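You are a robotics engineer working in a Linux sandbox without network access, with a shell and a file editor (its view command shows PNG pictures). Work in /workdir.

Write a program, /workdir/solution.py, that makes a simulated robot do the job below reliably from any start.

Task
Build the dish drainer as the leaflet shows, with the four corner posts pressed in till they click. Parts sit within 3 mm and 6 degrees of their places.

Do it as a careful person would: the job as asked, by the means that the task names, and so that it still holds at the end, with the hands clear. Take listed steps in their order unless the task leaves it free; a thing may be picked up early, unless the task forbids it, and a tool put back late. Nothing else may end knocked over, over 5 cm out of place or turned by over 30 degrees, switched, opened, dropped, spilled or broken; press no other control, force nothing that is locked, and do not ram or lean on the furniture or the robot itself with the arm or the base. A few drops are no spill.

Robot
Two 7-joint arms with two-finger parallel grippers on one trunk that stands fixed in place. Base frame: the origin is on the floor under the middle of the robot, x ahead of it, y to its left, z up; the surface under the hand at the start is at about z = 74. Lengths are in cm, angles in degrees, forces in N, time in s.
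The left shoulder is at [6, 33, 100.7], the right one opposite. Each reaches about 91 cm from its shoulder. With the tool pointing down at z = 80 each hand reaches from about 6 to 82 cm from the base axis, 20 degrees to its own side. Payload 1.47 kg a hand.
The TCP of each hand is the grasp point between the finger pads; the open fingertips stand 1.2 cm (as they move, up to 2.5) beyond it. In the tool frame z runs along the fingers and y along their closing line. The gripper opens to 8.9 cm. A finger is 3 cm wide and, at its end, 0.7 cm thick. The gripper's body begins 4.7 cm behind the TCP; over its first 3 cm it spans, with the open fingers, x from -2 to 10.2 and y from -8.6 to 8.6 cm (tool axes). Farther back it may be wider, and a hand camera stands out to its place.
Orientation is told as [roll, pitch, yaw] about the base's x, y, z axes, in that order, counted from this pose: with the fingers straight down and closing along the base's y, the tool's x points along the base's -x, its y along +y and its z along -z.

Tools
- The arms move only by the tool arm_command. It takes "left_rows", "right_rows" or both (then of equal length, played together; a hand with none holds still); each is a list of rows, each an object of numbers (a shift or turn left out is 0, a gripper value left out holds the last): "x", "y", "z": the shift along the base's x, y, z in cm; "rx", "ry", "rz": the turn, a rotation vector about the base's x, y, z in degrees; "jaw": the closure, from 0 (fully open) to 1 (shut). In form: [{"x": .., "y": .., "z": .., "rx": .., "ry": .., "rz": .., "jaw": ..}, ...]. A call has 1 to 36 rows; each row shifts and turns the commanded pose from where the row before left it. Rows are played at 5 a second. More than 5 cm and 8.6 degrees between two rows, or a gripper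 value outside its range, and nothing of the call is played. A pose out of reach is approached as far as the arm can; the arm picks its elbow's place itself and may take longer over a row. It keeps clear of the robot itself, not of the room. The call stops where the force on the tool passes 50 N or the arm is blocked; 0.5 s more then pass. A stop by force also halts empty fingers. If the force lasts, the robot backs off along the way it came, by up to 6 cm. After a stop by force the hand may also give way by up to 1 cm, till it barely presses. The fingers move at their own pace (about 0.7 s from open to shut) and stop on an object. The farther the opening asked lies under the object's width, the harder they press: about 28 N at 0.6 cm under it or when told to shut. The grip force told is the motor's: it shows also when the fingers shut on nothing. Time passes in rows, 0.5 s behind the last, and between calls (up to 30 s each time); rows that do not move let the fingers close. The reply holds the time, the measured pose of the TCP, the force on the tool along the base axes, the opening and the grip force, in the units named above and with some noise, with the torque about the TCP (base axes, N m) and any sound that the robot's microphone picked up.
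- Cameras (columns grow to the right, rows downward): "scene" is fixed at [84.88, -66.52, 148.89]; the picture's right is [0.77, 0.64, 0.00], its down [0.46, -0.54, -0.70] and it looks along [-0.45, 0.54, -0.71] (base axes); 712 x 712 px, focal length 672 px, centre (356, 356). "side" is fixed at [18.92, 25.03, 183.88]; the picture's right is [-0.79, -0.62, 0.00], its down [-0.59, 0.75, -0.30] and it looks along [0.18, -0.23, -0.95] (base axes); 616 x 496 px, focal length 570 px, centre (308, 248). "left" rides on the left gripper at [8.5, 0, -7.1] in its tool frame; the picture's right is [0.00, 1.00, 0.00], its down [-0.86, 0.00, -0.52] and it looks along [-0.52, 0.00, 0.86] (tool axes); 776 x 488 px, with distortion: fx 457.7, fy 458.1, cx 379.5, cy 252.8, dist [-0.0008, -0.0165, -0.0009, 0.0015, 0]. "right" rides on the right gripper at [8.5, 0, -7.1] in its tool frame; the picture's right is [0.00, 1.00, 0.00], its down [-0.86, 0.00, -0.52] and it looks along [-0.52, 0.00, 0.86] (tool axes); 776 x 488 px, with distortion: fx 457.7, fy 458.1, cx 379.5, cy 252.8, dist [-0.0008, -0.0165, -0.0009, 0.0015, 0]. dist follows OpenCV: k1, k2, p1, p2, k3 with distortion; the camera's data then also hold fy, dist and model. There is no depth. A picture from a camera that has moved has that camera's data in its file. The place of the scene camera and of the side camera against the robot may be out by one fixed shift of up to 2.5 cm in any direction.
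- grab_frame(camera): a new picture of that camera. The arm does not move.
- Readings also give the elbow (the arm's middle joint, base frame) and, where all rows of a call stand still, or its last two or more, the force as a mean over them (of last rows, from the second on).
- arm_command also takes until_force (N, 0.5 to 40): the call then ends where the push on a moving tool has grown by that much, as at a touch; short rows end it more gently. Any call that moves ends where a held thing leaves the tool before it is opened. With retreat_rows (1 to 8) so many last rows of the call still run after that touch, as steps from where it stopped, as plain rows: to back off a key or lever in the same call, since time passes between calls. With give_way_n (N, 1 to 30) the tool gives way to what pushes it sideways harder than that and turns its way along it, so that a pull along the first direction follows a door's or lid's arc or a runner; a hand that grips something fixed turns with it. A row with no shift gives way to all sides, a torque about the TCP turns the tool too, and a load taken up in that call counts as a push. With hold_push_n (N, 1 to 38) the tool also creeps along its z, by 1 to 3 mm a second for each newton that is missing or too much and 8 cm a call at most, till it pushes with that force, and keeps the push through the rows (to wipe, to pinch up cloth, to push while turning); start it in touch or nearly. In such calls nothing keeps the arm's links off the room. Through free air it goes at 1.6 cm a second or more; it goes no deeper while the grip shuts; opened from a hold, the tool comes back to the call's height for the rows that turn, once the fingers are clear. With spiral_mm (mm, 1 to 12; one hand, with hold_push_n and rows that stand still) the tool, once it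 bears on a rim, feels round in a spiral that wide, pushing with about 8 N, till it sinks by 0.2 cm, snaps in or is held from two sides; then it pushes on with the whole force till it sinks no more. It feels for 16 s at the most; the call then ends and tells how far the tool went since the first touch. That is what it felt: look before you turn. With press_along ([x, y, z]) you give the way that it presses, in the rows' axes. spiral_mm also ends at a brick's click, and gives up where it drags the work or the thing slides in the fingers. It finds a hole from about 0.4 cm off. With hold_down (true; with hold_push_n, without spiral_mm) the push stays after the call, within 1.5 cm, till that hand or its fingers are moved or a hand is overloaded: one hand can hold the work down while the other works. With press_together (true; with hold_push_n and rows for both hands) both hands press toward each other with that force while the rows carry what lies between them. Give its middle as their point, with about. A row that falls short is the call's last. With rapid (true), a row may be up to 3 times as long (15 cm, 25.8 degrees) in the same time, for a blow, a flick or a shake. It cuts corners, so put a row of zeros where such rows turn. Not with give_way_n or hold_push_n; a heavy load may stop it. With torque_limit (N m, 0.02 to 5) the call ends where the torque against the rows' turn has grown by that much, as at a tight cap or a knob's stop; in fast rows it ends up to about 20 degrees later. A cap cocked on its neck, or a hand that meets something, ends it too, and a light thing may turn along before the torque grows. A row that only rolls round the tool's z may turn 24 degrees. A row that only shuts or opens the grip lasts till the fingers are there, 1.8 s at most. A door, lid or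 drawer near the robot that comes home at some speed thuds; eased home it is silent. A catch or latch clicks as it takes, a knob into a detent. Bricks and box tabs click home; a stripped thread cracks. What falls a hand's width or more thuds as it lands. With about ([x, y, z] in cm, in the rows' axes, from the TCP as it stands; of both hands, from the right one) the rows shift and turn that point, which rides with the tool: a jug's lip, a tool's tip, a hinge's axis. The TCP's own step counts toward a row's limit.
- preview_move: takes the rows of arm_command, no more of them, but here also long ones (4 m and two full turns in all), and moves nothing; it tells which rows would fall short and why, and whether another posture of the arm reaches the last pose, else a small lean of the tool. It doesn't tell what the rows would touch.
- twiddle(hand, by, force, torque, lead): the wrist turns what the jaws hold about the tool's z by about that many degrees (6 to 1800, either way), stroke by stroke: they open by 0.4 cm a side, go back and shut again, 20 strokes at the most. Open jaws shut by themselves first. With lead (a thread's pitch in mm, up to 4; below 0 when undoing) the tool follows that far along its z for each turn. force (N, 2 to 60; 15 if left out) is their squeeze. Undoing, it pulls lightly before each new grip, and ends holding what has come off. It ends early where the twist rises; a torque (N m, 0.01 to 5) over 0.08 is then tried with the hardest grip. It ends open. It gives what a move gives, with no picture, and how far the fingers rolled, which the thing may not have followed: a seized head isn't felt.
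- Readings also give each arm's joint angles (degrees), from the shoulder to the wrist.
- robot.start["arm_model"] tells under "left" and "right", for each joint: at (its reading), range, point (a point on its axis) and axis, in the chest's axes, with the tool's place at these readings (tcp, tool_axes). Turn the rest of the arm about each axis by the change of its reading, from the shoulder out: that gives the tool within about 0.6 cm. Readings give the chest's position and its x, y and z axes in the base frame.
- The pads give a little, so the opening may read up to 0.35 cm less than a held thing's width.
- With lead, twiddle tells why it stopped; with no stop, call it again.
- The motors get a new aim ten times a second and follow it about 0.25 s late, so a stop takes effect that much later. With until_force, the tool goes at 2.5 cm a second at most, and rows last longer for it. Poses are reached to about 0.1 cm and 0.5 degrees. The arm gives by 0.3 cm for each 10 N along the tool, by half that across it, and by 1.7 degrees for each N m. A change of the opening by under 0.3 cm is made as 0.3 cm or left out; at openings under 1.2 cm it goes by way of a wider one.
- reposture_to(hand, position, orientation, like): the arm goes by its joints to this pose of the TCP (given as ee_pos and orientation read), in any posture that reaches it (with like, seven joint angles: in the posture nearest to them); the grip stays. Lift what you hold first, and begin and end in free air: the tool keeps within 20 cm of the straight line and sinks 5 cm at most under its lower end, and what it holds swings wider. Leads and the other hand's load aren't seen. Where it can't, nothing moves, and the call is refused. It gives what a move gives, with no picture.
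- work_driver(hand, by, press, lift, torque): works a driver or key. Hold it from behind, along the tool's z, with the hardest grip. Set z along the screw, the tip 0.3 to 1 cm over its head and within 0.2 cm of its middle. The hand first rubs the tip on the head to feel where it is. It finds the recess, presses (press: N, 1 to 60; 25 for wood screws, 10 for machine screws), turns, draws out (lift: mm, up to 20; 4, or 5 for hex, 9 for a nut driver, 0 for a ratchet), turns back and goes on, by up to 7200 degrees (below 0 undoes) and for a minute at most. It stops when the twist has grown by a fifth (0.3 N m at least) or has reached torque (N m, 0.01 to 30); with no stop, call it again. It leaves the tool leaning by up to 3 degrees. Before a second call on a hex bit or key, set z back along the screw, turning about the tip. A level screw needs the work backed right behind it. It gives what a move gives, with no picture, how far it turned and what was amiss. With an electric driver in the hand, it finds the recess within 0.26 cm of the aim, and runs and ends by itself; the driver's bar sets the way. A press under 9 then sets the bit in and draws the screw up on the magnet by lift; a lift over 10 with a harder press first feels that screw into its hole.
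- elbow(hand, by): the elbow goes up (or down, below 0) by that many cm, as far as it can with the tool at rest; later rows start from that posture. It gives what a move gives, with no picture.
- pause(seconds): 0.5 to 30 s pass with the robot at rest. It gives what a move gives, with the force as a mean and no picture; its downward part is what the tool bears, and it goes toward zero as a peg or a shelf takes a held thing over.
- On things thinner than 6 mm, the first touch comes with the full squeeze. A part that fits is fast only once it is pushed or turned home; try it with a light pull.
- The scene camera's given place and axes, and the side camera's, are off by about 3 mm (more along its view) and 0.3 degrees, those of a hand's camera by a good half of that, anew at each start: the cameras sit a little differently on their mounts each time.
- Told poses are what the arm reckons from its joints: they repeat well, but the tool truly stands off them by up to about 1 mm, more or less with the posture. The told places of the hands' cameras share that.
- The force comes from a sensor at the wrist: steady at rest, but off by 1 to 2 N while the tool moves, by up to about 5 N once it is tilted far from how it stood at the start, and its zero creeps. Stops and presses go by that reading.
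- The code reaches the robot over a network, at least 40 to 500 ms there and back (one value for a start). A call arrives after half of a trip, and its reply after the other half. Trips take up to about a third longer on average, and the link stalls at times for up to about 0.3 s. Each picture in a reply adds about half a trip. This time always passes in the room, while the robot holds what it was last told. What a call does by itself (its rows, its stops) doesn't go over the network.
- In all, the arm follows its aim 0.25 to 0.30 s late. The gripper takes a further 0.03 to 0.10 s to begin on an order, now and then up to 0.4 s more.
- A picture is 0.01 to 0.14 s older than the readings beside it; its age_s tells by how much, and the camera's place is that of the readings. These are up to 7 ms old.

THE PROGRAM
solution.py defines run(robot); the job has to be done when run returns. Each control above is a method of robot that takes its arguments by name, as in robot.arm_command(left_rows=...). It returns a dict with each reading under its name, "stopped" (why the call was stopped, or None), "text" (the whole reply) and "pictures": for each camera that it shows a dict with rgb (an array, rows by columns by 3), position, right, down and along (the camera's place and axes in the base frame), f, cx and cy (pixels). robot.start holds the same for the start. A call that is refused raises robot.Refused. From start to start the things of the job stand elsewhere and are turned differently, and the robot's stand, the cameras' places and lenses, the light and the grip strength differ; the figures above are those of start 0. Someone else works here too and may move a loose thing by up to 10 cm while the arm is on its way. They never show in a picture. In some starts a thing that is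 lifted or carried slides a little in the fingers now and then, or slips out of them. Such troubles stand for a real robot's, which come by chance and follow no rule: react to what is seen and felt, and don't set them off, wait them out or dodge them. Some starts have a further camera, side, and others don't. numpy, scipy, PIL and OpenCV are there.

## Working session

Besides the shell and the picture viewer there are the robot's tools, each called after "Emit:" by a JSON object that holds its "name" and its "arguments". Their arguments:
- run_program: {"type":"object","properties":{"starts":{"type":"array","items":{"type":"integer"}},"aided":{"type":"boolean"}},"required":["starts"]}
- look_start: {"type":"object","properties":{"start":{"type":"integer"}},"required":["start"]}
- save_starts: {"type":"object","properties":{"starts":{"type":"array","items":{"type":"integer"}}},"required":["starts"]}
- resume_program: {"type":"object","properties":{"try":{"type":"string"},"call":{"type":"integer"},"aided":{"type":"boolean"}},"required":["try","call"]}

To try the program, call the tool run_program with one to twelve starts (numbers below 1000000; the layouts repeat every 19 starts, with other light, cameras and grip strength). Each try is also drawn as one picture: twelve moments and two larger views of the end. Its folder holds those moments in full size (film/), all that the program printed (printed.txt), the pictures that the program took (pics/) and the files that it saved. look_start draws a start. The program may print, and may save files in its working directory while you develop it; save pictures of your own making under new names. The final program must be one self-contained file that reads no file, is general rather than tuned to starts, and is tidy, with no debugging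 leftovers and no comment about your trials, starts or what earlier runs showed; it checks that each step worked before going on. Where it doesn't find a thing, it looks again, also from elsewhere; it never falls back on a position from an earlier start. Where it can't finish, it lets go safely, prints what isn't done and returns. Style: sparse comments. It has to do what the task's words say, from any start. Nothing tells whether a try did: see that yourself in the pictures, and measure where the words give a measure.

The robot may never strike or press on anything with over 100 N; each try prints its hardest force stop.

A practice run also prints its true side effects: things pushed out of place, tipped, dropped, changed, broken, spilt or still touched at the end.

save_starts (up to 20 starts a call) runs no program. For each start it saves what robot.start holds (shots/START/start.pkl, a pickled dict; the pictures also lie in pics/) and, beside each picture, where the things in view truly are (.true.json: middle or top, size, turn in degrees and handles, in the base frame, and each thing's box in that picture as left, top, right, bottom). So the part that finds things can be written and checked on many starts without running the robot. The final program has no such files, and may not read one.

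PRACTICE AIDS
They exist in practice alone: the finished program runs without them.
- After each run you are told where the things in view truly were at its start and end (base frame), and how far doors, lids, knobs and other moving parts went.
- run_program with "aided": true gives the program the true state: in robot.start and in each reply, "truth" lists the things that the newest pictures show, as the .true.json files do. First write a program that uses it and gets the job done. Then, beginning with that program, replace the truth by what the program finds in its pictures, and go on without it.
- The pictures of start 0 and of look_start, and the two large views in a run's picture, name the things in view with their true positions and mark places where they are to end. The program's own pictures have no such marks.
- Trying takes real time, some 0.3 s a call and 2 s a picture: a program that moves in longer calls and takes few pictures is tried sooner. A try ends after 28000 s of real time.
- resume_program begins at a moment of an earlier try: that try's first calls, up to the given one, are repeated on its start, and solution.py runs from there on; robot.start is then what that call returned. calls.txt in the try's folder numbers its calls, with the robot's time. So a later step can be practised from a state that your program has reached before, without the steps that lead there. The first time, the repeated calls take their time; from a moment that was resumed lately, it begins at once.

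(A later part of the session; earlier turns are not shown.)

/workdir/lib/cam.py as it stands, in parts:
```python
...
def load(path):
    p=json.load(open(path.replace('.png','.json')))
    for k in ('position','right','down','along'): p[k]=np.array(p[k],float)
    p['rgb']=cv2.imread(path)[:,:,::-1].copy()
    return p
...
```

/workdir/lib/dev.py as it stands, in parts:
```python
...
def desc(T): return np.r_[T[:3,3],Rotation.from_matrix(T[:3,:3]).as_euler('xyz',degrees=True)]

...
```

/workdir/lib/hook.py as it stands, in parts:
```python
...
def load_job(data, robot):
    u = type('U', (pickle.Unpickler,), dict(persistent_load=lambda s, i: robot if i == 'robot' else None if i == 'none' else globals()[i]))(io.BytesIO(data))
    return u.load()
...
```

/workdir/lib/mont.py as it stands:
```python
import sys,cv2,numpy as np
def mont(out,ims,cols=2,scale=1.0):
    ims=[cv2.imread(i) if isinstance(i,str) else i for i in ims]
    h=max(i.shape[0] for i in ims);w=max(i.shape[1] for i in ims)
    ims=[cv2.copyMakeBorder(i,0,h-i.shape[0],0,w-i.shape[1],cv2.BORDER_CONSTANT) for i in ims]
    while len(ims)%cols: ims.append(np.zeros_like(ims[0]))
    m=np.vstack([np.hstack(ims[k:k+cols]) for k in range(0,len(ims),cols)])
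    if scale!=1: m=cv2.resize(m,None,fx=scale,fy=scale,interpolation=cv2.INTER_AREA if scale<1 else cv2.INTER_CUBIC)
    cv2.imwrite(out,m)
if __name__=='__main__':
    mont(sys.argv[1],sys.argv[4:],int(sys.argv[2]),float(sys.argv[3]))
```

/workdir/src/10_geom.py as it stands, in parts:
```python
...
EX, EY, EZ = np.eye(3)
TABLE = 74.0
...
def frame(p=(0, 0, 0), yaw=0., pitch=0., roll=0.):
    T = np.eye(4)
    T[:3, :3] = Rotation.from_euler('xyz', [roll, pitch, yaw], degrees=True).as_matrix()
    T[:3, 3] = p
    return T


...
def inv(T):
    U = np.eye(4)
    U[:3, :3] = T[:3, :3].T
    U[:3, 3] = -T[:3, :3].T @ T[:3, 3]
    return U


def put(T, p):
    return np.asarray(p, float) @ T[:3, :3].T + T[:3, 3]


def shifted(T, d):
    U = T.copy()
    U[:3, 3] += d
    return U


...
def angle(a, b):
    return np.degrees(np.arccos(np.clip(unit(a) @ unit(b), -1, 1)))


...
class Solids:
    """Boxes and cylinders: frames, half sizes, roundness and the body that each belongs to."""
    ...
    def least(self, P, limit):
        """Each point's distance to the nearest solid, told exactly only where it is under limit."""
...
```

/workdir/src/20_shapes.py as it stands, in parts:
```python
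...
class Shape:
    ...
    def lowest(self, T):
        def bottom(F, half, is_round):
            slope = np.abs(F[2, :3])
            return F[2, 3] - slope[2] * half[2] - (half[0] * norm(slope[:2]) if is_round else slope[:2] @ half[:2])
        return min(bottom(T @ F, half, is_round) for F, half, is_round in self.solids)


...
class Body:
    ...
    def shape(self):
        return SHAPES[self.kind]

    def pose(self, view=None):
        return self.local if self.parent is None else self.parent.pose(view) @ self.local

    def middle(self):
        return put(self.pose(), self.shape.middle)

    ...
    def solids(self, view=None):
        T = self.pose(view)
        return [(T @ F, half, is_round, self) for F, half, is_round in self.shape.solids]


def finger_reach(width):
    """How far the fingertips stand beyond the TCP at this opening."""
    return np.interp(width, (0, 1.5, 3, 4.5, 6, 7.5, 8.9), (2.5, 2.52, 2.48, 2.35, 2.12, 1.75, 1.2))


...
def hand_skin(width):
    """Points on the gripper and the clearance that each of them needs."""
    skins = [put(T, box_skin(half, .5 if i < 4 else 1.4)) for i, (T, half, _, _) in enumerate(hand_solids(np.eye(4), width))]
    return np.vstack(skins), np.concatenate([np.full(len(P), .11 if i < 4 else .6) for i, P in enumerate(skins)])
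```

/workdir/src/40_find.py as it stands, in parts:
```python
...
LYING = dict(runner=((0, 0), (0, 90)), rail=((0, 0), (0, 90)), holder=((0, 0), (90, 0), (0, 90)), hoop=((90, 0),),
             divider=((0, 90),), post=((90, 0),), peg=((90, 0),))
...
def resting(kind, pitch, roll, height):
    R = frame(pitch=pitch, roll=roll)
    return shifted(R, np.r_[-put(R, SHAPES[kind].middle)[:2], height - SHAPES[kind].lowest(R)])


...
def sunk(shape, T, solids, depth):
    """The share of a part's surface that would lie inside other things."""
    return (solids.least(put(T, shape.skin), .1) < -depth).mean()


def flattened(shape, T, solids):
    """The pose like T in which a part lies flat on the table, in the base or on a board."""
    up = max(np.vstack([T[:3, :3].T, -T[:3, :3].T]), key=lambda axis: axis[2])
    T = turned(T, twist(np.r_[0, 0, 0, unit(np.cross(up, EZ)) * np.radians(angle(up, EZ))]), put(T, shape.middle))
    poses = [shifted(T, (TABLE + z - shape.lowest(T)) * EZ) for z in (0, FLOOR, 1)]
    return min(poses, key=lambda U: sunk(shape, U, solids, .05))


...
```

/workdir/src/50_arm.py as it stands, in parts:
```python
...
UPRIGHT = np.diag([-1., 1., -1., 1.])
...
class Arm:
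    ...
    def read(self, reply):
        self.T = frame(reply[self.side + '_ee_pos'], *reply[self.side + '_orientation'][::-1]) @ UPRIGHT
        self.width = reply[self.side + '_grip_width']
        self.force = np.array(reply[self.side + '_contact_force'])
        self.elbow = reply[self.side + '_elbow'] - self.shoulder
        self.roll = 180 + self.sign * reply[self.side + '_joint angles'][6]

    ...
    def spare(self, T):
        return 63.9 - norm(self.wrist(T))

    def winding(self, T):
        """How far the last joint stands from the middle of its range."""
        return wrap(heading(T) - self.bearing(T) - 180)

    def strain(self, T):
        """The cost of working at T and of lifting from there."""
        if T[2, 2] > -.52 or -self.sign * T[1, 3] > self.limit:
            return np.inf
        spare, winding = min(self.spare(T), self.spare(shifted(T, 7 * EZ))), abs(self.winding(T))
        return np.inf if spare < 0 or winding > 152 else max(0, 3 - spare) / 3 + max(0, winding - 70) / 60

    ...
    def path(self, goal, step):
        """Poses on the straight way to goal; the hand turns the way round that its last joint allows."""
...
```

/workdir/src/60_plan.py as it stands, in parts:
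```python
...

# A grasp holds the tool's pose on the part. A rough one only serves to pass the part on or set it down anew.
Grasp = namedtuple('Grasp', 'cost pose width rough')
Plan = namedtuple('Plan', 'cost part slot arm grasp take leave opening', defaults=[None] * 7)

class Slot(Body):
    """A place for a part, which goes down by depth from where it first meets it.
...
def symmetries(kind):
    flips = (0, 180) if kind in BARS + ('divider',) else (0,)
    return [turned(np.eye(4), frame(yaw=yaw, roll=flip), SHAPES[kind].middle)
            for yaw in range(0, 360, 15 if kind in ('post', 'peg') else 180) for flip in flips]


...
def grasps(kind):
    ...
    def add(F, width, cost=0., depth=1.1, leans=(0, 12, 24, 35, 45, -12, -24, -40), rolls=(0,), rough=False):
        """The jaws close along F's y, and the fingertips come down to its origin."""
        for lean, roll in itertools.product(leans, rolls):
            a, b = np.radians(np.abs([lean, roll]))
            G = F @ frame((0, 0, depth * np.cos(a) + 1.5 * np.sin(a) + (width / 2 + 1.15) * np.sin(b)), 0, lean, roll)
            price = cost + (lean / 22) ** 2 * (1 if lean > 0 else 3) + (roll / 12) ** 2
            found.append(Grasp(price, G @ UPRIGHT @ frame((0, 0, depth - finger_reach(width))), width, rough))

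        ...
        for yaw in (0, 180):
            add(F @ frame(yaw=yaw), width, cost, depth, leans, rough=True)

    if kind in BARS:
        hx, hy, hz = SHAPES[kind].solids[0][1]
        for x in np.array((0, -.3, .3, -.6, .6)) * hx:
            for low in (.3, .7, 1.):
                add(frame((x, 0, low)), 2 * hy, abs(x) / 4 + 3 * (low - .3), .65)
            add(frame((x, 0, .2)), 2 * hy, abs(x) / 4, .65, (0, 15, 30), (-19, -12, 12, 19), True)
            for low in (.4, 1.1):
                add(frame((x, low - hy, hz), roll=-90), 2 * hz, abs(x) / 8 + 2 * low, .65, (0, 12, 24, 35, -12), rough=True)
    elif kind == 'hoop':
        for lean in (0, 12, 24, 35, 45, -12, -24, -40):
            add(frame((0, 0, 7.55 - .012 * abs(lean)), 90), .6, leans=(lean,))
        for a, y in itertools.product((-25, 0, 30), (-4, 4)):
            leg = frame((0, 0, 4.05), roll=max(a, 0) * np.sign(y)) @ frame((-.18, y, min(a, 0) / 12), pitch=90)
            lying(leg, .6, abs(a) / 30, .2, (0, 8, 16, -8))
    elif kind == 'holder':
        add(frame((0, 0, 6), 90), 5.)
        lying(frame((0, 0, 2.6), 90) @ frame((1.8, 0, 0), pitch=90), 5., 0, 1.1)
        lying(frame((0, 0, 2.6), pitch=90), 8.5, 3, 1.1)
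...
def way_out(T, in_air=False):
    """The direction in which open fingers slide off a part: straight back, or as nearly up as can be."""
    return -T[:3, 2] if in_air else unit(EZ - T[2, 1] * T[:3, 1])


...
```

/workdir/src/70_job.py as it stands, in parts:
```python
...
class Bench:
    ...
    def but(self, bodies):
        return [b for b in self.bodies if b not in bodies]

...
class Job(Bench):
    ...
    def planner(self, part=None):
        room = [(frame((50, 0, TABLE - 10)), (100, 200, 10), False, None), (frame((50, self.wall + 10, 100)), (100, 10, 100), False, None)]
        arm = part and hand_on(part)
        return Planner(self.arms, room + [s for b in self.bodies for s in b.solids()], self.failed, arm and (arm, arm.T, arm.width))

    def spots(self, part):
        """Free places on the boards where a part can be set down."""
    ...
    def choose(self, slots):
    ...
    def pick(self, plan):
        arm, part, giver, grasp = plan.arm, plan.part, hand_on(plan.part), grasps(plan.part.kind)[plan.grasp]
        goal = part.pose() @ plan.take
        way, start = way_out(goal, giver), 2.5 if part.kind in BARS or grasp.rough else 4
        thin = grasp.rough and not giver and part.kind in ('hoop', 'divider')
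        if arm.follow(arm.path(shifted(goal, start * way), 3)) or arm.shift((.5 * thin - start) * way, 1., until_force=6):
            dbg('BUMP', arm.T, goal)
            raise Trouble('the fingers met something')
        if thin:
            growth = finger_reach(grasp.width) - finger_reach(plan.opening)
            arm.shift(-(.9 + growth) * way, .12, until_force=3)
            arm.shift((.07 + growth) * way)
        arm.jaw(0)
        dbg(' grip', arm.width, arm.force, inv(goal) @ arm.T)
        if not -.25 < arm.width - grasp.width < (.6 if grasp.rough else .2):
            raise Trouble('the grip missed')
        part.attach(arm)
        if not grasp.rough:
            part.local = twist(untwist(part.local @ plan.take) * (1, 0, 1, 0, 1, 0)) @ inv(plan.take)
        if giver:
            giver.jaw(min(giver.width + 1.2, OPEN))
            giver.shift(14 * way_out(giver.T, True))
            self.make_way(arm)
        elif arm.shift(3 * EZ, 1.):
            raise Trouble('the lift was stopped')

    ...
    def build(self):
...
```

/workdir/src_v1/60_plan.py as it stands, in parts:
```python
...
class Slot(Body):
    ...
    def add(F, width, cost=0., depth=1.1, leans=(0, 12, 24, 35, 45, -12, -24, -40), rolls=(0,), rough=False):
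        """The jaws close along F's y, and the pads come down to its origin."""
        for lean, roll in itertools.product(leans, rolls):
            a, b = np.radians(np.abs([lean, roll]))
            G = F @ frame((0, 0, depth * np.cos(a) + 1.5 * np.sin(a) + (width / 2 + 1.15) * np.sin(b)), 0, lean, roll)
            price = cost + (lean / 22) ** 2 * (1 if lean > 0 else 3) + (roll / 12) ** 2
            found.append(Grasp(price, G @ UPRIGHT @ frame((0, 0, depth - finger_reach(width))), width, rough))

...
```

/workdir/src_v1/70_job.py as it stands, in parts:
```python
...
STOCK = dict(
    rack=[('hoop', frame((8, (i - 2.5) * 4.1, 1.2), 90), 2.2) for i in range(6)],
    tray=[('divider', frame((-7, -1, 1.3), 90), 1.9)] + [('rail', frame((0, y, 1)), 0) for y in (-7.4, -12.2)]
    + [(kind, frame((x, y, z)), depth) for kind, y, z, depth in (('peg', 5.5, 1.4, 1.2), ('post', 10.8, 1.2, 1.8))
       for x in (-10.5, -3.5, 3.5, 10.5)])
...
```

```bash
            goal = shifted(slot.pose() @ plan.take, -.2 * EZ)
            lean = .7 * (put(hoop.pose(), 8 * EZ) - put(slot.pose(), 8 * EZ))
            if not (arm.shift((goal - arm.T)[:3, 3] + lean + 2 * EZ) or arm.shift(-2 * EZ, .4, until_force=3)):
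                arm.shift((goal - arm.T)[:3, 3], .2)
                arm.jaw(.85)
            dbg(' straighten', inv(goal) @ arm.T, arm.width)
            arm.shift(5 * EZ, 1.)

    def check(self, plan):
        arm, part, slot = plan.arm, plan.part, plan.slot
        view = arm.look()
        self.placed[slot] = part
        fit([view], self.family(slot)[1], [level(self.base, .1, .15)], self.bodies, .5 if part.kind == 'holder' else .3)
        if self.measure(slot, [view])[0] < .42:
            del self.placed[slot]
            raise Trouble(f'the {part.kind} does not show in its place')
        if part.kind == 'hoop' and apart(part, slot)[1] > 2:
            self.straighten(slot)

    def set_down(self, plan):
        """Puts the held part on the nearest free spot, to be gripped anew."""
        arm, part = plan.arm, plan.part
        planner, width = self.planner(), release_width(grasps(part.kind)[plan.grasp])
        for spot in sorted(self.spots(part), key=lambda s: norm(s.middle() - part.middle())):
            if leave := planner.best(arm, spot, plan.grasp, (width,)):
                return self.place(plan._replace(slot=spot, leave=leave[1]))
        raise Lost(f'the {part.kind} cannot be set down')

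    def recover(self, plan):
        arm, part, holder = plan.arm, plan.part, hand_on(plan.part)
        if holder is not arm:
            arm.jaw(plan.opening)
            arm.shift((12 if holder else 4) * way_out(arm.T, holder))
        if holder and holder.width > .15:
            return self.set_down(plan) if holder is arm else None
        if holder:
            part.attach(None)
            holder.shift(4 * way_out(holder.T))
        self.find(part, arm)
        for slot in self.slots[part.kind]:
            if slot not in self.placed and np.less(apart(part, slot), (.3, 6)).all():
                self.placed[slot], part.parent, part.local = part, slot.parent, slot.local

    def step(self, kind, depth, places):
        slots = self.slots.setdefault(kind, [Slot(kind, frame(p), parent, depth) for parent, p in places])
        trouble = None
        while trouble or (todo := [s for s in slots if s not in self.placed]):
            try:
                if trouble:
                    self.recover(self.plan)
                    trouble = None
                    continue
                plan = self.plan = self.choose(todo)
                dbg('==', kind, plan.arm.side, plan.cost, plan.take, plan.slot.local, 'direct' if plan.slot in slots else 'VIA')
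                if not hand_on(plan.part):
                    self.make_way(plan.arm)
                plan.arm.jaw(plan.opening)
                if self.examine(plan):
                    self.pick(plan)
                    self.place(plan)
                    if plan.slot in slots:
                        self.check(plan)
            except Trouble as error:
                dbg('TROUBLE', str(error), self.plan.arm.T, self.plan.arm.width)
                trouble = error
                self.failed.append((self.plan.part, self.plan.arm, self.plan.grasp))
                if sum(f[0] is self.plan.part for f in self.failed) > 7:
                    raise Lost(f'{trouble}')
        return [self.placed[s] for s in slots]

    def audit(self):
        """Looks the drainer over. Tells whether every part is in its place."""
        arm = self.plan.arm
        arm.jaw(OPEN)
        views = self.look_round(arm, self.base.middle() + 4 * EZ, 27)
        fit(views, self.family(self.base)[1], [level(self.base, .2, .3)] + [Free(v.slack, .04, 0) for v in views], self.bodies, .5)
        seen = {slot: self.measure(slot, views) for slot in self.placed}
        leaning = [slot for slot, part in self.placed.items() if part.kind == 'hoop' and apart(part, slot)[1] > 3]
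        for slot in leaning:
            self.straighten(slot)
        return not leaning

    def build(self):
        base = self.base
        self.step('runner', 1.4, [(base, (RUNNER_X, s * RUNNER_Y, FLOOR)) for s in (-1, 1)])
        self.step('hoop', 1.6, [(base, (RUNNER_X + x, 0, FLOOR)) for x in HOOP_HOLES])
        holder, = self.step('holder', 1.2, [(base, (FRAME_X, 0, FLOOR))])
        self.step('divider', 8.2, [(holder, (0, 0, .3))])
        self.step('post', 1.75, [(base, (i * SOCKET_X, j * SOCKET_Y, FLOOR)) for i, j in SIGNS])
        rails = self.step('rail', 1.5, [(base, (0, s * SOCKET_Y, FLOOR + SHOULDER)) for s in (-1, 1)])
        self.step('peg', 1.2, [(rail, (x, 0, .2)) for rail in rails for x in PEG_HOLES])
        for _ in range(3):
            if self.audit():
                break


def run(robot):
    job = Job(robot)
    job.survey()
    job.build()
E
cat > t2.py <<'E'
# offline planner test on layouts
import sys,time; sys.path.insert(0,'lib')
from dev import *
j=load_job(open('runs/010_start5/state_34.pkl','rb').read(),None)
L=pickle.load(open('v/layouts.pkl','rb')); print(type(L), L[3] if not isinstance(L,dict) else L[3])
E
python t2.py | cut -c1-1500
```

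```text
<class 'list'> [('base', array([[ 0. ,  1. ,  0. , 57.1],
       [-1. ,  0. , -0. , -1.1],
       [-0. ,  0. ,  1. , 74. ],
       [ 0. ,  0. ,  0. ,  1. ]])), ('tray', array([[  1.   ,   0.017,   0.   ,  54.513],
       [ -0.017,   1.   ,   0.   , -34.202],
       [  0.   ,   0.   ,   1.   ,  74.   ],
       [  0.   ,   0.   ,   0.   ,   1.   ]])), ('rack', array([[ 0.998, -0.07 ,  0.   , 54.853],
       [ 0.07 ,  0.998,  0.   , 28.392],
       [ 0.   ,  0.   ,  1.   , 74.   ],
       [ 0.   ,  0.   ,  0.   ,  1.   ]])), ('runner', array([[-0.208,  0.978,  0.   , 46.2  ],
       [-0.978, -0.208,  0.   , 24.3  ],
       [ 0.   ,  0.   ,  1.   , 75.   ],
       [ 0.   ,  0.   ,  0.   ,  1.   ]])), ('runner', array([[-0.122, -0.   , -0.993, 38.194],
       [ 0.993,  0.   , -0.122, 29.897],
       [ 0.   , -1.   ,  0.   , 75.   ],
       [ 0.   ,  0.   ,  0.   ,  1.   ]])), ('holder', array([[ -0.017,   1.   ,   0.   ,  60.6  ],
       [ -1.   ,  -0.017,  -0.   , -35.4  ],
       [ -0.   ,   0.   ,   1.   ,  75.   ],
       [  0.   ,   0.   ,   0.   ,   1.   ]]))]
```

```bash
cd /workdir && cat > t2.py <<'E'
# offline planner test on layouts
import sys,time; sys.path.insert(0,'lib')
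from dev import *
import dev
dev.dbg=lambda *a:None
STATE=open('runs/010_start5/state_34.pkl','rb').read()
L=pickle.load(open('v/layouts.pkl','rb'))
def make(i):
    j=load_job(STATE,None); j.bodies=[]; j.homes=[]; j.boards=[]; j.placed={}; j.slots={}; j.failed=[]
    for k,T in L[i]:
        b=j.add(k,T)
        if k=='base': j.base=b
        if k in STOCK:
            j.boards.append(b)
            for part,local,depth in STOCK[k]: j.homes.append(Slot(part,local,b,depth)); j.add(part,local,b)
    c=j.centre=j.base.local[:3,3].copy()
    j.wall,j.arms[0].limit,j.arms[1].limit=c[1]+61,c[1]+21,29-c[1]
    j.add('leaflet',frame(c+(18,0,0)))
    return j
def lean(T): return round(angle(T[:3,2],-EZ))
def do(j,todo):
    out=''
    for n in range(5):
        p=j.choose(todo); a=p.arm
        out+='%s%d>%d'%(a.side[0].upper(),lean(p.part.pose()@p.take),lean(p.slot.pose()@p.leave))
        if p.slot.parent is None:
            a.T=p.slot.pose()@p.leave; a.width=grasps(p.part.kind)[p.grasp].width; p.part.parent=a; p.part.local=inv(p.take); out+='~'
        else:
            p.part.parent,p.part.local=p.slot.parent,p.slot.local
            if p.slot in todo: j.placed[p.slot]=p.part; return out
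            out+='_'
    return out+'LOOP'
def sim(j,drop=None):
    res=[]
    def step(kind,depth,places):
        slots=[Slot(kind,frame(p),parent,depth) for parent,p in places]
        while todo:=[s for s in slots if s not in j.placed]:
            if drop: drop(j,kind,todo)
            res.append(kind[:2]+':'+do(j,todo))
        return [j.placed[s] for s in slots]
    j.step=step; j.audit=lambda:True
    try: j.build()
    except Lost as e: res.append('LOST '+str(e))
    return res
if __name__=='__main__':
  for i in map(int,sys.argv[1:]):
    t=time.time(); r=sim(make(i)); print(i,'%.0fs'%(time.time()-t),' '.join(x for x in r if not x.endswith('0>0') or len(x)>7),flush=True)
E
python t2.py 3 5 6 9 16 > /tmp/o1 & python t2.py 8 12 15 18 > /tmp/o2; wait; cat /tmp/o1 /tmp/o2
```

```text
3 4s ru:L0>45~R45>0 pe:R12>12
5 2s ru:L12>12
6 6s ru:L18>12_L0>0
9 1s LOST no runner can be gripped and brought to its place
16 5s ru:L24>50~R46>12 ru:L0>45~R50>24
8 4s ho:R12>12 po:L12>12 po:R12>12 ra:R24>24 pe:R12>12 pe:L12>12 pe:R24>24
12 4s ho:L12>12 ho:L12>12 ho:L12>12 ho:R12>12 di:R12>12 po:L12>12 po:R12>12 ra:R12>12 ra:R35>35 pe:R12>12 pe:L12>12 pe:L24>24
15 3s ru:L4>0 ho:R12>12 po:R12>12 ra:R24>24 pe:L12>12 pe:L12>12
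18 3s po:R12>12 ra:R35>35 pe:L12>12 pe:L12>12 pe:R12>12
```

```bash
cd /workdir && cat > t8.py <<'E'
from t2 import *
j=make(9)
for k,T in L[9]: print(k,desc(T))
P=j.planner(); part=[b for b in j.bodies if b.kind=='runner']; part=max(part,key=lambda b:b.local[0,3]); arm=j.arms[1]
for g,G in enumerate(grasps('runner')):
    c=P.choices(arm,part,g)
    if c: print(g,round(G.cost,1),G.rough,desc(G.pose),[(round(a,1),s,P.fits(part,g,s,G.width+1.7),P.fits(part,g,s,G.width+.9)) for a,s in c])
print(max((arm.spare(shifted(part.pose()@S@G.pose,7*EZ)),g) for g,G in enumerate(grasps('runner')) for S in symmetries('runner') if (part.pose()@S@G.pose)[2,2]<-.5))
print(len(j.spots(part)))
E
python t8.py | cut -c1-200 | head -40
```

```text
base [ 65.3  -4.6  74.    0.    0.  -90. ]
tray [ 62.674 -36.407  74.      0.      0.      2.   ]
rack [64.351 25.51  74.     0.     0.     1.   ]
runner [82.9 29.7 74.   0.   0.  88. ]
runner [ 51.6  25.2  75.    0.    0.  -63. ]
holder [ 76.1 -37.9  75.    0.    0.  -83. ]
64 2.5 True [   0.       0.604    3.305 -161.       0.    -180.   ] [(np.float64(0.5), 0, False, False)]
65 2.5 True [  0.     -0.604   3.305 161.      0.    180.   ] [(np.float64(0.5), 2, False, False)]
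91 3.0 True [   0.454    0.604    3.612 -161.     -15.    -180.   ] [(np.float64(0.6), 0, False, False)]
92 3.0 True [  0.454  -0.604   3.612 161.    -15.    180.   ] [(np.float64(0.6), 2, False, False)]
101 3.2 True [  -2.64     0.604    3.305 -161.       0.    -180.   ] [(np.float64(0.4), 0, False, False)]
102 3.2 True [ -2.64   -0.604   3.305 161.      0.    180.   ] [(np.float64(0.4), 2, False, False)]
103 3.2 True [   2.64     0.604    3.305 -161.       0.    -180.   ] [(np.float64(0.5), 0, False, False)]
104 3.2 True [  2.64   -0.604   3.305 161.      0.    180.   ] [(np.float64(0.5), 2, False, False)]
121 3.6 True [  -2.186    0.604    3.612 -161.     -15.    -180.   ] [(np.float64(0.5), 0, False, False)]
122 3.6 True [ -2.186  -0.604   3.612 161.    -15.    180.   ] [(np.float64(0.5), 2, False, False)]
123 3.6 True [   3.094    0.604    3.612 -161.     -15.    -180.   ] [(np.float64(0.7), 0, False, False)]
124 3.6 True [  3.094  -0.604   3.612 161.    -15.    180.   ] [(np.float64(0.7), 2, False, False)]
138 3.8 True [  -5.28     0.604    3.305 -161.       0.    -180.   ] [(np.float64(0.5), 0, False, False)]
139 3.8 True [ -5.28   -0.604   3.305 161.      0.    180.   ] [(np.float64(0.5), 2, False, False)]
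140 3.8 True [   5.28     0.604    3.305 -161.       0.    -180.   ] [(np.float64(0.6), 0, False, False)]
141 3.8 True [  5.28   -0.604   3.305 161.      0.    180.   ] [(np.float64(0.6), 2, False, False)]
157 4.3 True [  -4.826    0.604    3.612 -161.     -15.    -180.   ] [(np.float64(0.4), 0, False, False)]
158 4.3 True [ -4.826  -0.604   3.612 161.    -15.    180.   ] [(np.float64(0.4), 2, False, False)]
159 4.3 True [   5.734    0.604    3.612 -161.     -15.    -180.   ] [(np.float64(0.8), 0, False, False)]
160 4.3 True [  5.734  -0.604   3.612 161.    -15.    180.   ] [(np.float64(0.9), 2, False, False)]
163 4.4 True [   0.878    0.604    3.733 -161.     -30.    -180.   ] [(np.float64(0.8), 0, False, False)]
164 4.4 True [  0.878  -0.604   3.733 161.    -30.    180.   ] [(np.float64(0.9), 2, False, False)]
176 5.0 True [  -1.762    0.604    3.733 -161.     -30.    -180.   ] [(np.float64(0.7), 0, False, False)]
177 5.0 True [ -1.762  -0.604   3.733 161.    -30.    180.   ] [(np.float64(0.7), 2, False, False)]
178 5.0 True [   3.518    0.604    3.733 -161.     -30.    -180.   ] [(np.float64(1.0), 0, False, False)]
179 5.0 True [  3.518  -0.604   3.733 161.    -30.    180.   ] [(np.float64(1.1), 2, False, False)]
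194 5.7 True [  -4.402    0.604    3.733 -161.     -30.    -180.   ] [(np.float64(0.5), 0, False, False)]
195 5.7 True [ -4.402  -0.604   3.733 161.    -30.    180.   ] [(np.float64(0.6), 2, False, False)]
196 5.7 True [   6.158    0.604    3.733 -161.     -30.    -180.   ] [(np.float64(1.2), 0, False, False)]
197 5.7 True [  6.158  -0.604   3.733 161.    -30.    180.   ] [(np.float64(1.3), 2, False, False)]
(np.float64(2.628049007005515), 157)
2
```

```bash
cd /workdir && cat > t8.py <<'E'
from t2 import *
j=make(9)
P=j.planner(); part=[b for b in j.bodies if b.kind=='runner']; part=max(part,key=lambda b:b.local[0,3]); arm=j.arms[1]
sol=P.around(part); width=2
for x,lean,roll in itertools.product((-7.6,-7,-6,5.3,6,7,7.6),(-40,-30,-20,-10,0,10,20,30,40),(12,16,20,25,30)):
  for sg in (1,-1):
    a,b=np.radians(np.abs([lean,roll])); depth=.65
    G=frame((x,0,.2))@frame((0,0,depth*np.cos(a)+1.5*np.sin(a)+(width/2+1.15)*np.sin(b)),0,lean,roll*sg)@UPRIGHT@frame((0,0,depth-finger_reach(width)))
    for s in (0,2):
        T=part.pose()@symmetries('runner')[s]@G
        if arm.strain(T)<9:
            skin,need=hand_skin(2.9)
            m=min((sol.least(put(T,skin)+r*way_out(T),2)-need).min() for r in (0,1,2.5,5))
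            m2=min((sol.least(put(T,skin)+r*way_out(T),2)-need)[need>.3].min() for r in (0,1,2.5,5))
            if m>-.05: print(x,lean,roll*sg,s,'spare %.1f %.1f'%(arm.spare(T),arm.spare(shifted(T,7*EZ))),'margin %.2f %.2f'%(m,m2),T[:3,3],round(arm.winding(T)))
E
python t8.py | cut -c1-200 | head -40
```

```text
-7.6 -40 25 2 spare 1.5 1.8 margin -0.02 -0.02 [82.419 38.404 77.86 ] 82
-7.6 -30 20 2 spare 0.6 0.7 margin 0.22 0.53 [82.561 38.189 77.759] 80
-7.6 -30 25 2 spare 2.5 2.7 margin 0.08 0.08 [82.41  38.164 77.879] 82
-7 -40 25 2 spare 1.7 2.0 margin -0.02 -0.02 [82.398 37.804 77.86 ] 82
-7 -30 20 2 spare 0.7 0.8 margin 0.01 0.01 [82.54  37.59  77.759] 81
7 40 -25 0 spare 1.7 2.0 margin 0.17 0.17 [82.398 37.804 77.86 ] -98
7.6 10 -16 0 spare 0.7 0.5 margin -0.04 -0.04 [82.665 37.623 77.451] -98
7.6 30 -20 0 spare 0.6 0.7 margin 0.22 0.39 [82.561 38.189 77.759] -100
7.6 40 -25 0 spare 1.5 1.8 margin 0.33 0.76 [82.419 38.404 77.86 ] -98
7.6 40 -30 0 spare 3.3 3.8 margin 0.22 0.22 [82.274 38.361 77.969] -96
```

```bash
cd /workdir && python - <<'E'
s=open('src/60_plan.py').read()
s=s.replace("""# A grasp holds the tool's pose on the part. A rough one only serves to pass the part on or set it down anew.
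Grasp = namedtuple('Grasp', 'cost pose width rough')""","""# A grasp holds the tool's pose on the part. A rough one only serves to pass the part on or set it
# down anew; for a shallow one the fingertips have to go right down to where the part lies.
Grasp = namedtuple('Grasp', 'cost pose width rough shallow')""")
s=s.replace("""            G = F @ frame((0, 0, depth * np.cos(a) + 1.5 * np.sin(a) + (width / 2 + 1.15) * np.sin(b)), 0, lean, roll)
            price = cost + (lean / 22) ** 2 * (1 if lean > 0 else 3) + (roll / 12) ** 2
            found.append(Grasp(price, G @ UPRIGHT @ frame((0, 0, depth - finger_reach(width))), width, rough))""",
"""            G = F @ frame((0, -roll / 130, depth * np.cos(a) + 1.5 * np.sin(a) + (width / 2 + 1.15) * np.sin(b)), 0, lean, roll)
            price = cost + (lean / 22) ** 2 * (1 if lean > 0 else 3) + (roll / 10) ** 2
            found.append(Grasp(price, G @ UPRIGHT @ frame((0, 0, depth - finger_reach(width))), width, rough, depth < .3 or roll != 0))""")
s=s.replace("""            add(frame((x, 0, .2)), 2 * hy, abs(x) / 4, .65, (0, 15, 30), (-19, -12, 12, 19), True)
""","")
s=s.replace("""    elif kind == 'hoop':
""","""        for x in np.array((0, -.45, .45, -.86, .86)) * hx:
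            add(frame((x, 0, .15)), 2 * hy, abs(x) / 4, .65, (0, 15, 30, 40), (-25, -20, -12, 12, 20, 25), True)
    elif kind == 'hoop':
""")
open('src/60_plan.py','w').write(s)
s=open('src/70_job.py').read()
s=s.replace("thin = grasp.rough and not giver and part.kind in ('hoop', 'divider')","shallow = grasp.shallow and not giver").replace(".5 * thin",".5 * shallow").replace("if thin:","if shallow:")
open('src/70_job.py','w').write(s)
E
cat > t9.py <<'E'
from t2 import *
import collections
rng=np.random.default_rng(int(sys.argv[1]))
stat=collections.defaultdict(list)
for i in rng.permutation(19)[:int(sys.argv[2])]:
    j=make(i)
    def drop(j,kind,todo):
        part=[b for b in j.but(j.placed.values()) if b.kind==kind][0]
        if rng.random()<.4 and kind in('hoop','post','peg'): return
        old=part.parent,part.local
        sol=Solids([s for b in j.but([part]) for s in b.solids()])
        for n in range(999):
            lie=LYING[kind][rng.integers(len(LYING[kind]))]
            y=rng.uniform(-5,40) if kind in('runner','hoop') else rng.uniform(-45,12)
            T=frame(j.centre*(1,1,0)+(rng.uniform(-18,15),y,0),rng.uniform(0,360))@resting(kind,*lie,TABLE)
            T=flattened(part.shape,T,sol)
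            if sunk(part.shape,T,sol,.03)==0: break
        part.parent,part.local=None,T
        saved=[(a.T,a.width) for a in j.arms]; t=time.time()
        placed=dict(j.placed); others=[b for b in j.but(j.placed.values()) if b.kind==kind and b is not part]
        j.placed.update({id(b):b for b in others})
        try: r=do(j,todo[:1])
        except Lost: r='LOST'
        stat[kind].append('%s[%d %s z%.0f %.0f,%.0f]%.0fs'%(r,i,''.join(str(a//90) for a in lie),part.shape.lowest(T)-74,*(part.middle()-j.centre)[:2],time.time()-t) if r=='LOST' or time.time()-t>8 else r)
        j.placed=placed; part.parent,part.local=old
    sim(j,drop)
for k,v in stat.items(): print(k,len(v),sum('LOST' in x for x in v),' '.join(v))
E
(python t2.py 9; python t9.py 1 4) > /tmp/o1 & python t9.py 2 4 > /tmp/o2; wait; cat /tmp/o1 /tmp/o2
```

```text
9 8s ru:L36>36_L12>12 ho:L12>12 ho:L12>12 ho:L12>12 ho:L12>12 ho:R12>12 po:R12>12 po:L12>12 ra:R24>24 pe:R12>12 pe:R24>24
runner 8 0 R0>0 L0>45~R45>0 L0>0 L0>45~R35>19_L0>0 L0>45~R35>19_L0>0 L12>12 L0>0 L0>45~R50>24
hoop 17 0 L0>45~R45>0 L0>45~R45>0 L0>45~R45>0 R0>45~L45>0 L0>45~R50>24 L0>45~R46>12 L0>45~R46>12 L0>45~R46>12 L0>45~R50>24 R8>53~L45>0 L0>45~R50>24 L8>53~R46>12 L0>45~R45>0 R0>45~L45>0_R0>0 L0>45~R45>0_R0>0 L0>45~R45>0_R0>0 L0>45~R45>0_R0>0
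holder 4 0 R0>0 L0>45~R57>40_L0>0 R0>0 L45>45
divider 4 1 R0>45~L45>0 R0>45~L45>0 R8>53~L45>0 LOST[16 01 z0 13,8]0s
post 8 2 LOST[1 10 z1 -5,-23]3s R0>45~L46>59~R45>0[1 10 z1 9,-12]19s L0>47~R40>12 L12>42~R45>0 LOST[18 10 z0 13,-1]2s L12>57~R45>0 R30>52~L45>0 R19>59~L57>12
rail 8 0 R0>45~L46>12 R0>45~L45>0 R0>45~L45>0 R12>46~L45>0 R0>45~L46>12 R0>45~L46>12 R0>45~L45>0 R0>45~L46>12
peg 9 3 R0>52~L56>12 LOST[10 10 z1 -9,-36]1s R24>50~L32>57~R49>12[10 10 z0 -8,5]22s R0>52~L57>12 LOST[18 10 z1 -11,-36]1s R12>46~L45>47~R43>12[18 10 z1 -8,4]29s LOST[18 10 z0 15,0]2s R0>52~L57>12 R0>52~L56>12
runner 8 0 L0>45~R45>0 L0>45~R45>0 L0>45~R46>12 L0>45~R46>12 L0>0 L0>0 L0>45~R35>19_L0>0 L0>45~R35>19_L0>0
hoop 14 0 L0>45~R45>0 L0>45~R46>12_L0>0 L0>45~R46>12_L0>0 L0>45~R46>12_L0>0 L0>45~R46>12 R0>45~L45>0_L0>0 L0>45~R46>12 L0>45~R46>12 R8>53~L45>0 L0>45~R45>0 L0>45~R45>0 R0>45~L45>0 L0>45~R46>12 L0>45~R46>12
holder 4 0 R0>0 R0>0 L0>45~R46>12 L45>45
divider 4 0 L8>53~R45>0 R0>45~L46>12 L0>45~R45>0 R0>45~L45>0
post 7 4 R0>45~L52>45 LOST[7 10 z1 -2,-16]5s R0>30~L50>28~R56>35[7 10 z1 -8,-12]18s LOST[7 10 z1 -7,1]6s LOST[10 10 z0 -11,11]5s LOST[10 10 z1 -10,-32]2s L0>52~R56>12
rail 8 0 L0>45~R45>0 R0>0 R0>45~L46>12 R0>0 R12>12 R0>45~L46>12 R0>45~L46>12 R0>45~L46>12
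peg 12 2 R0>52~L56>12 R0>52~L57>12 L0>47~R54>12 R24>50~L32>57~R45>0[17 10 z0 -8,-4]22s R0>52~L56>12 R0>52~L56>12 R0>45~L52>45 R0>52~L56>12 LOST[7 10 z0 12,-6]4s LOST[7 10 z0 -13,1]5s R12>42~L45>0 L24>38~R45>45~L52>45[10 10 z0 -8,5]31s
```

```bash
cd /workdir && wc -l src/*.py lib/*.py && cat build.py && cat lib/hook.py
```

```text
  135 src/10_geom.py
  254 src/20_shapes.py
  157 src/30_fit.py
  170 src/40_find.py
  149 src/50_arm.py
  161 src/60_plan.py
  506 src/70_job.py
   45 lib/base.py
   41 lib/cam.py
    9 lib/data16.py
   78 lib/dev.py
   64 lib/hook.py
   11 lib/mont.py
    7 lib/shots.py
 1787 total
import glob,sys,re
s=''.join(open(f).read() for f in sorted(glob.glob('/workdir/src/*.py')))
mode=sys.argv[1] if len(sys.argv)>1 else 'dev'
if mode=='release': s=re.sub(r'(?m)^ *dbg\(.*\n','',s)
else: s+=open('/workdir/lib/hook.py').read()
if mode=='survey': s+='\nJob.build=lambda s: None\n'
if mode=='resume':
    import base64,zlib
    d=open(glob.glob(f'/workdir/runs/{sys.argv[2]}*')[0]+f'/state_{sys.argv[3]}.pkl','rb').read()
    s+=f'\nRESUME=({sys.argv[3]},{base64.b64encode(zlib.compress(d))!r})\n'
open('/workdir/solution.py','w').write(s)


# ---- dev hook
import pickle, time, traceback
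NCALL = [0]
def _fmt(a):
    if isinstance(a, str): return a
    if isinstance(a, np.ndarray) and a.shape == (4, 4):
        e = Rotation.from_matrix(a[:3, :3]).as_euler('xyz', degrees=True)
        return '<%.2f %.2f %.2f|%.1f %.1f %.1f>' % (*a[:3, 3], *e)
    if isinstance(a, (list, tuple, np.ndarray)): return '(' + ' '.join(map(_fmt, a)) + ')'
    if isinstance(a, (float, np.floating)): return '%.2f' % a
    return str(a)
LOGF = []
def dbg(*a):
    import warnings
    with warnings.catch_warnings():
        warnings.simplefilter('ignore')
        s = '%d ' % NCALL[0] + ' '.join(map(_fmt, a))
    print(s, file=LOGF[0], flush=True) if LOGF else print(s)
class Recorder:
    def __init__(s, robot):
        s.robot, s.start, s.Refused = robot, robot.start, robot.Refused
        s.f = open('rec.pkl', 'wb'); s.save('start', {}, robot.start)
    def save(s, name, k, r):
        r = dict(r); r['pictures'] = {c: {a: b for a, b in p.items() if a != 'rgb'} for c, p in (r.get('pictures') or {}).items()}
        pickle.dump((name, k, r, NCALL[0]), s.f); s.f.flush()
    def __getattr__(s, name):
        def call(**k):
            r = getattr(s.robot, name)(**k); NCALL[0] += 1; s.save(name, k, r); return r
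        return call

import io, base64, zlib
class _P(pickle.Pickler):
    def persistent_id(s, o):
        if isinstance(o, type) and globals().get(o.__name__) is o and o.__name__ in ('Job', 'Arm', 'Body', 'Slot', 'View', 'Plan', 'Grasp'): return o.__name__
        if type(o).__name__ in ('Recorder', 'Replay'): return 'robot'
        if type(o).__name__ == 'View': return 'none'
def dump_job(job):
    f = io.BytesIO(); keep = [a.__dict__.pop('reply', None) for a in job.arms]
    _P(f).dump(job)
    for a, r in zip(job.arms, keep): a.reply = r
    return f.getvalue()
def load_job(data, robot):
    u = type('U', (pickle.Unpickler,), dict(persistent_load=lambda s, i: robot if i == 'robot' else None if i == 'none' else globals()[i]))(io.BytesIO(data))
    return u.load()
_choose = Job.choose
def choose(s, *a, **k):
    if LOGF: open('state_%d.pkl' % NCALL[0], 'wb').write(dump_job(s))
    return _choose(s, *a, **k)
Job.choose = choose
RESUME = None
_run = run
def run(robot):
    LOGF.append(open('log.txt', 'w')); t = time.time()
    try:
        if RESUME:
            NCALL[0] = RESUME[0]
            job = load_job(zlib.decompress(base64.b64decode(RESUME[1])), Recorder(robot))
            for a in job.arms: a.read(robot.start)
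            job.build()
        else: _run(Recorder(robot))
    except Exception: dbg(traceback.format_exc()); print(traceback.format_exc()[-300:])
    dbg('real', time.time() - t, 'cpu', time.process_time())
```

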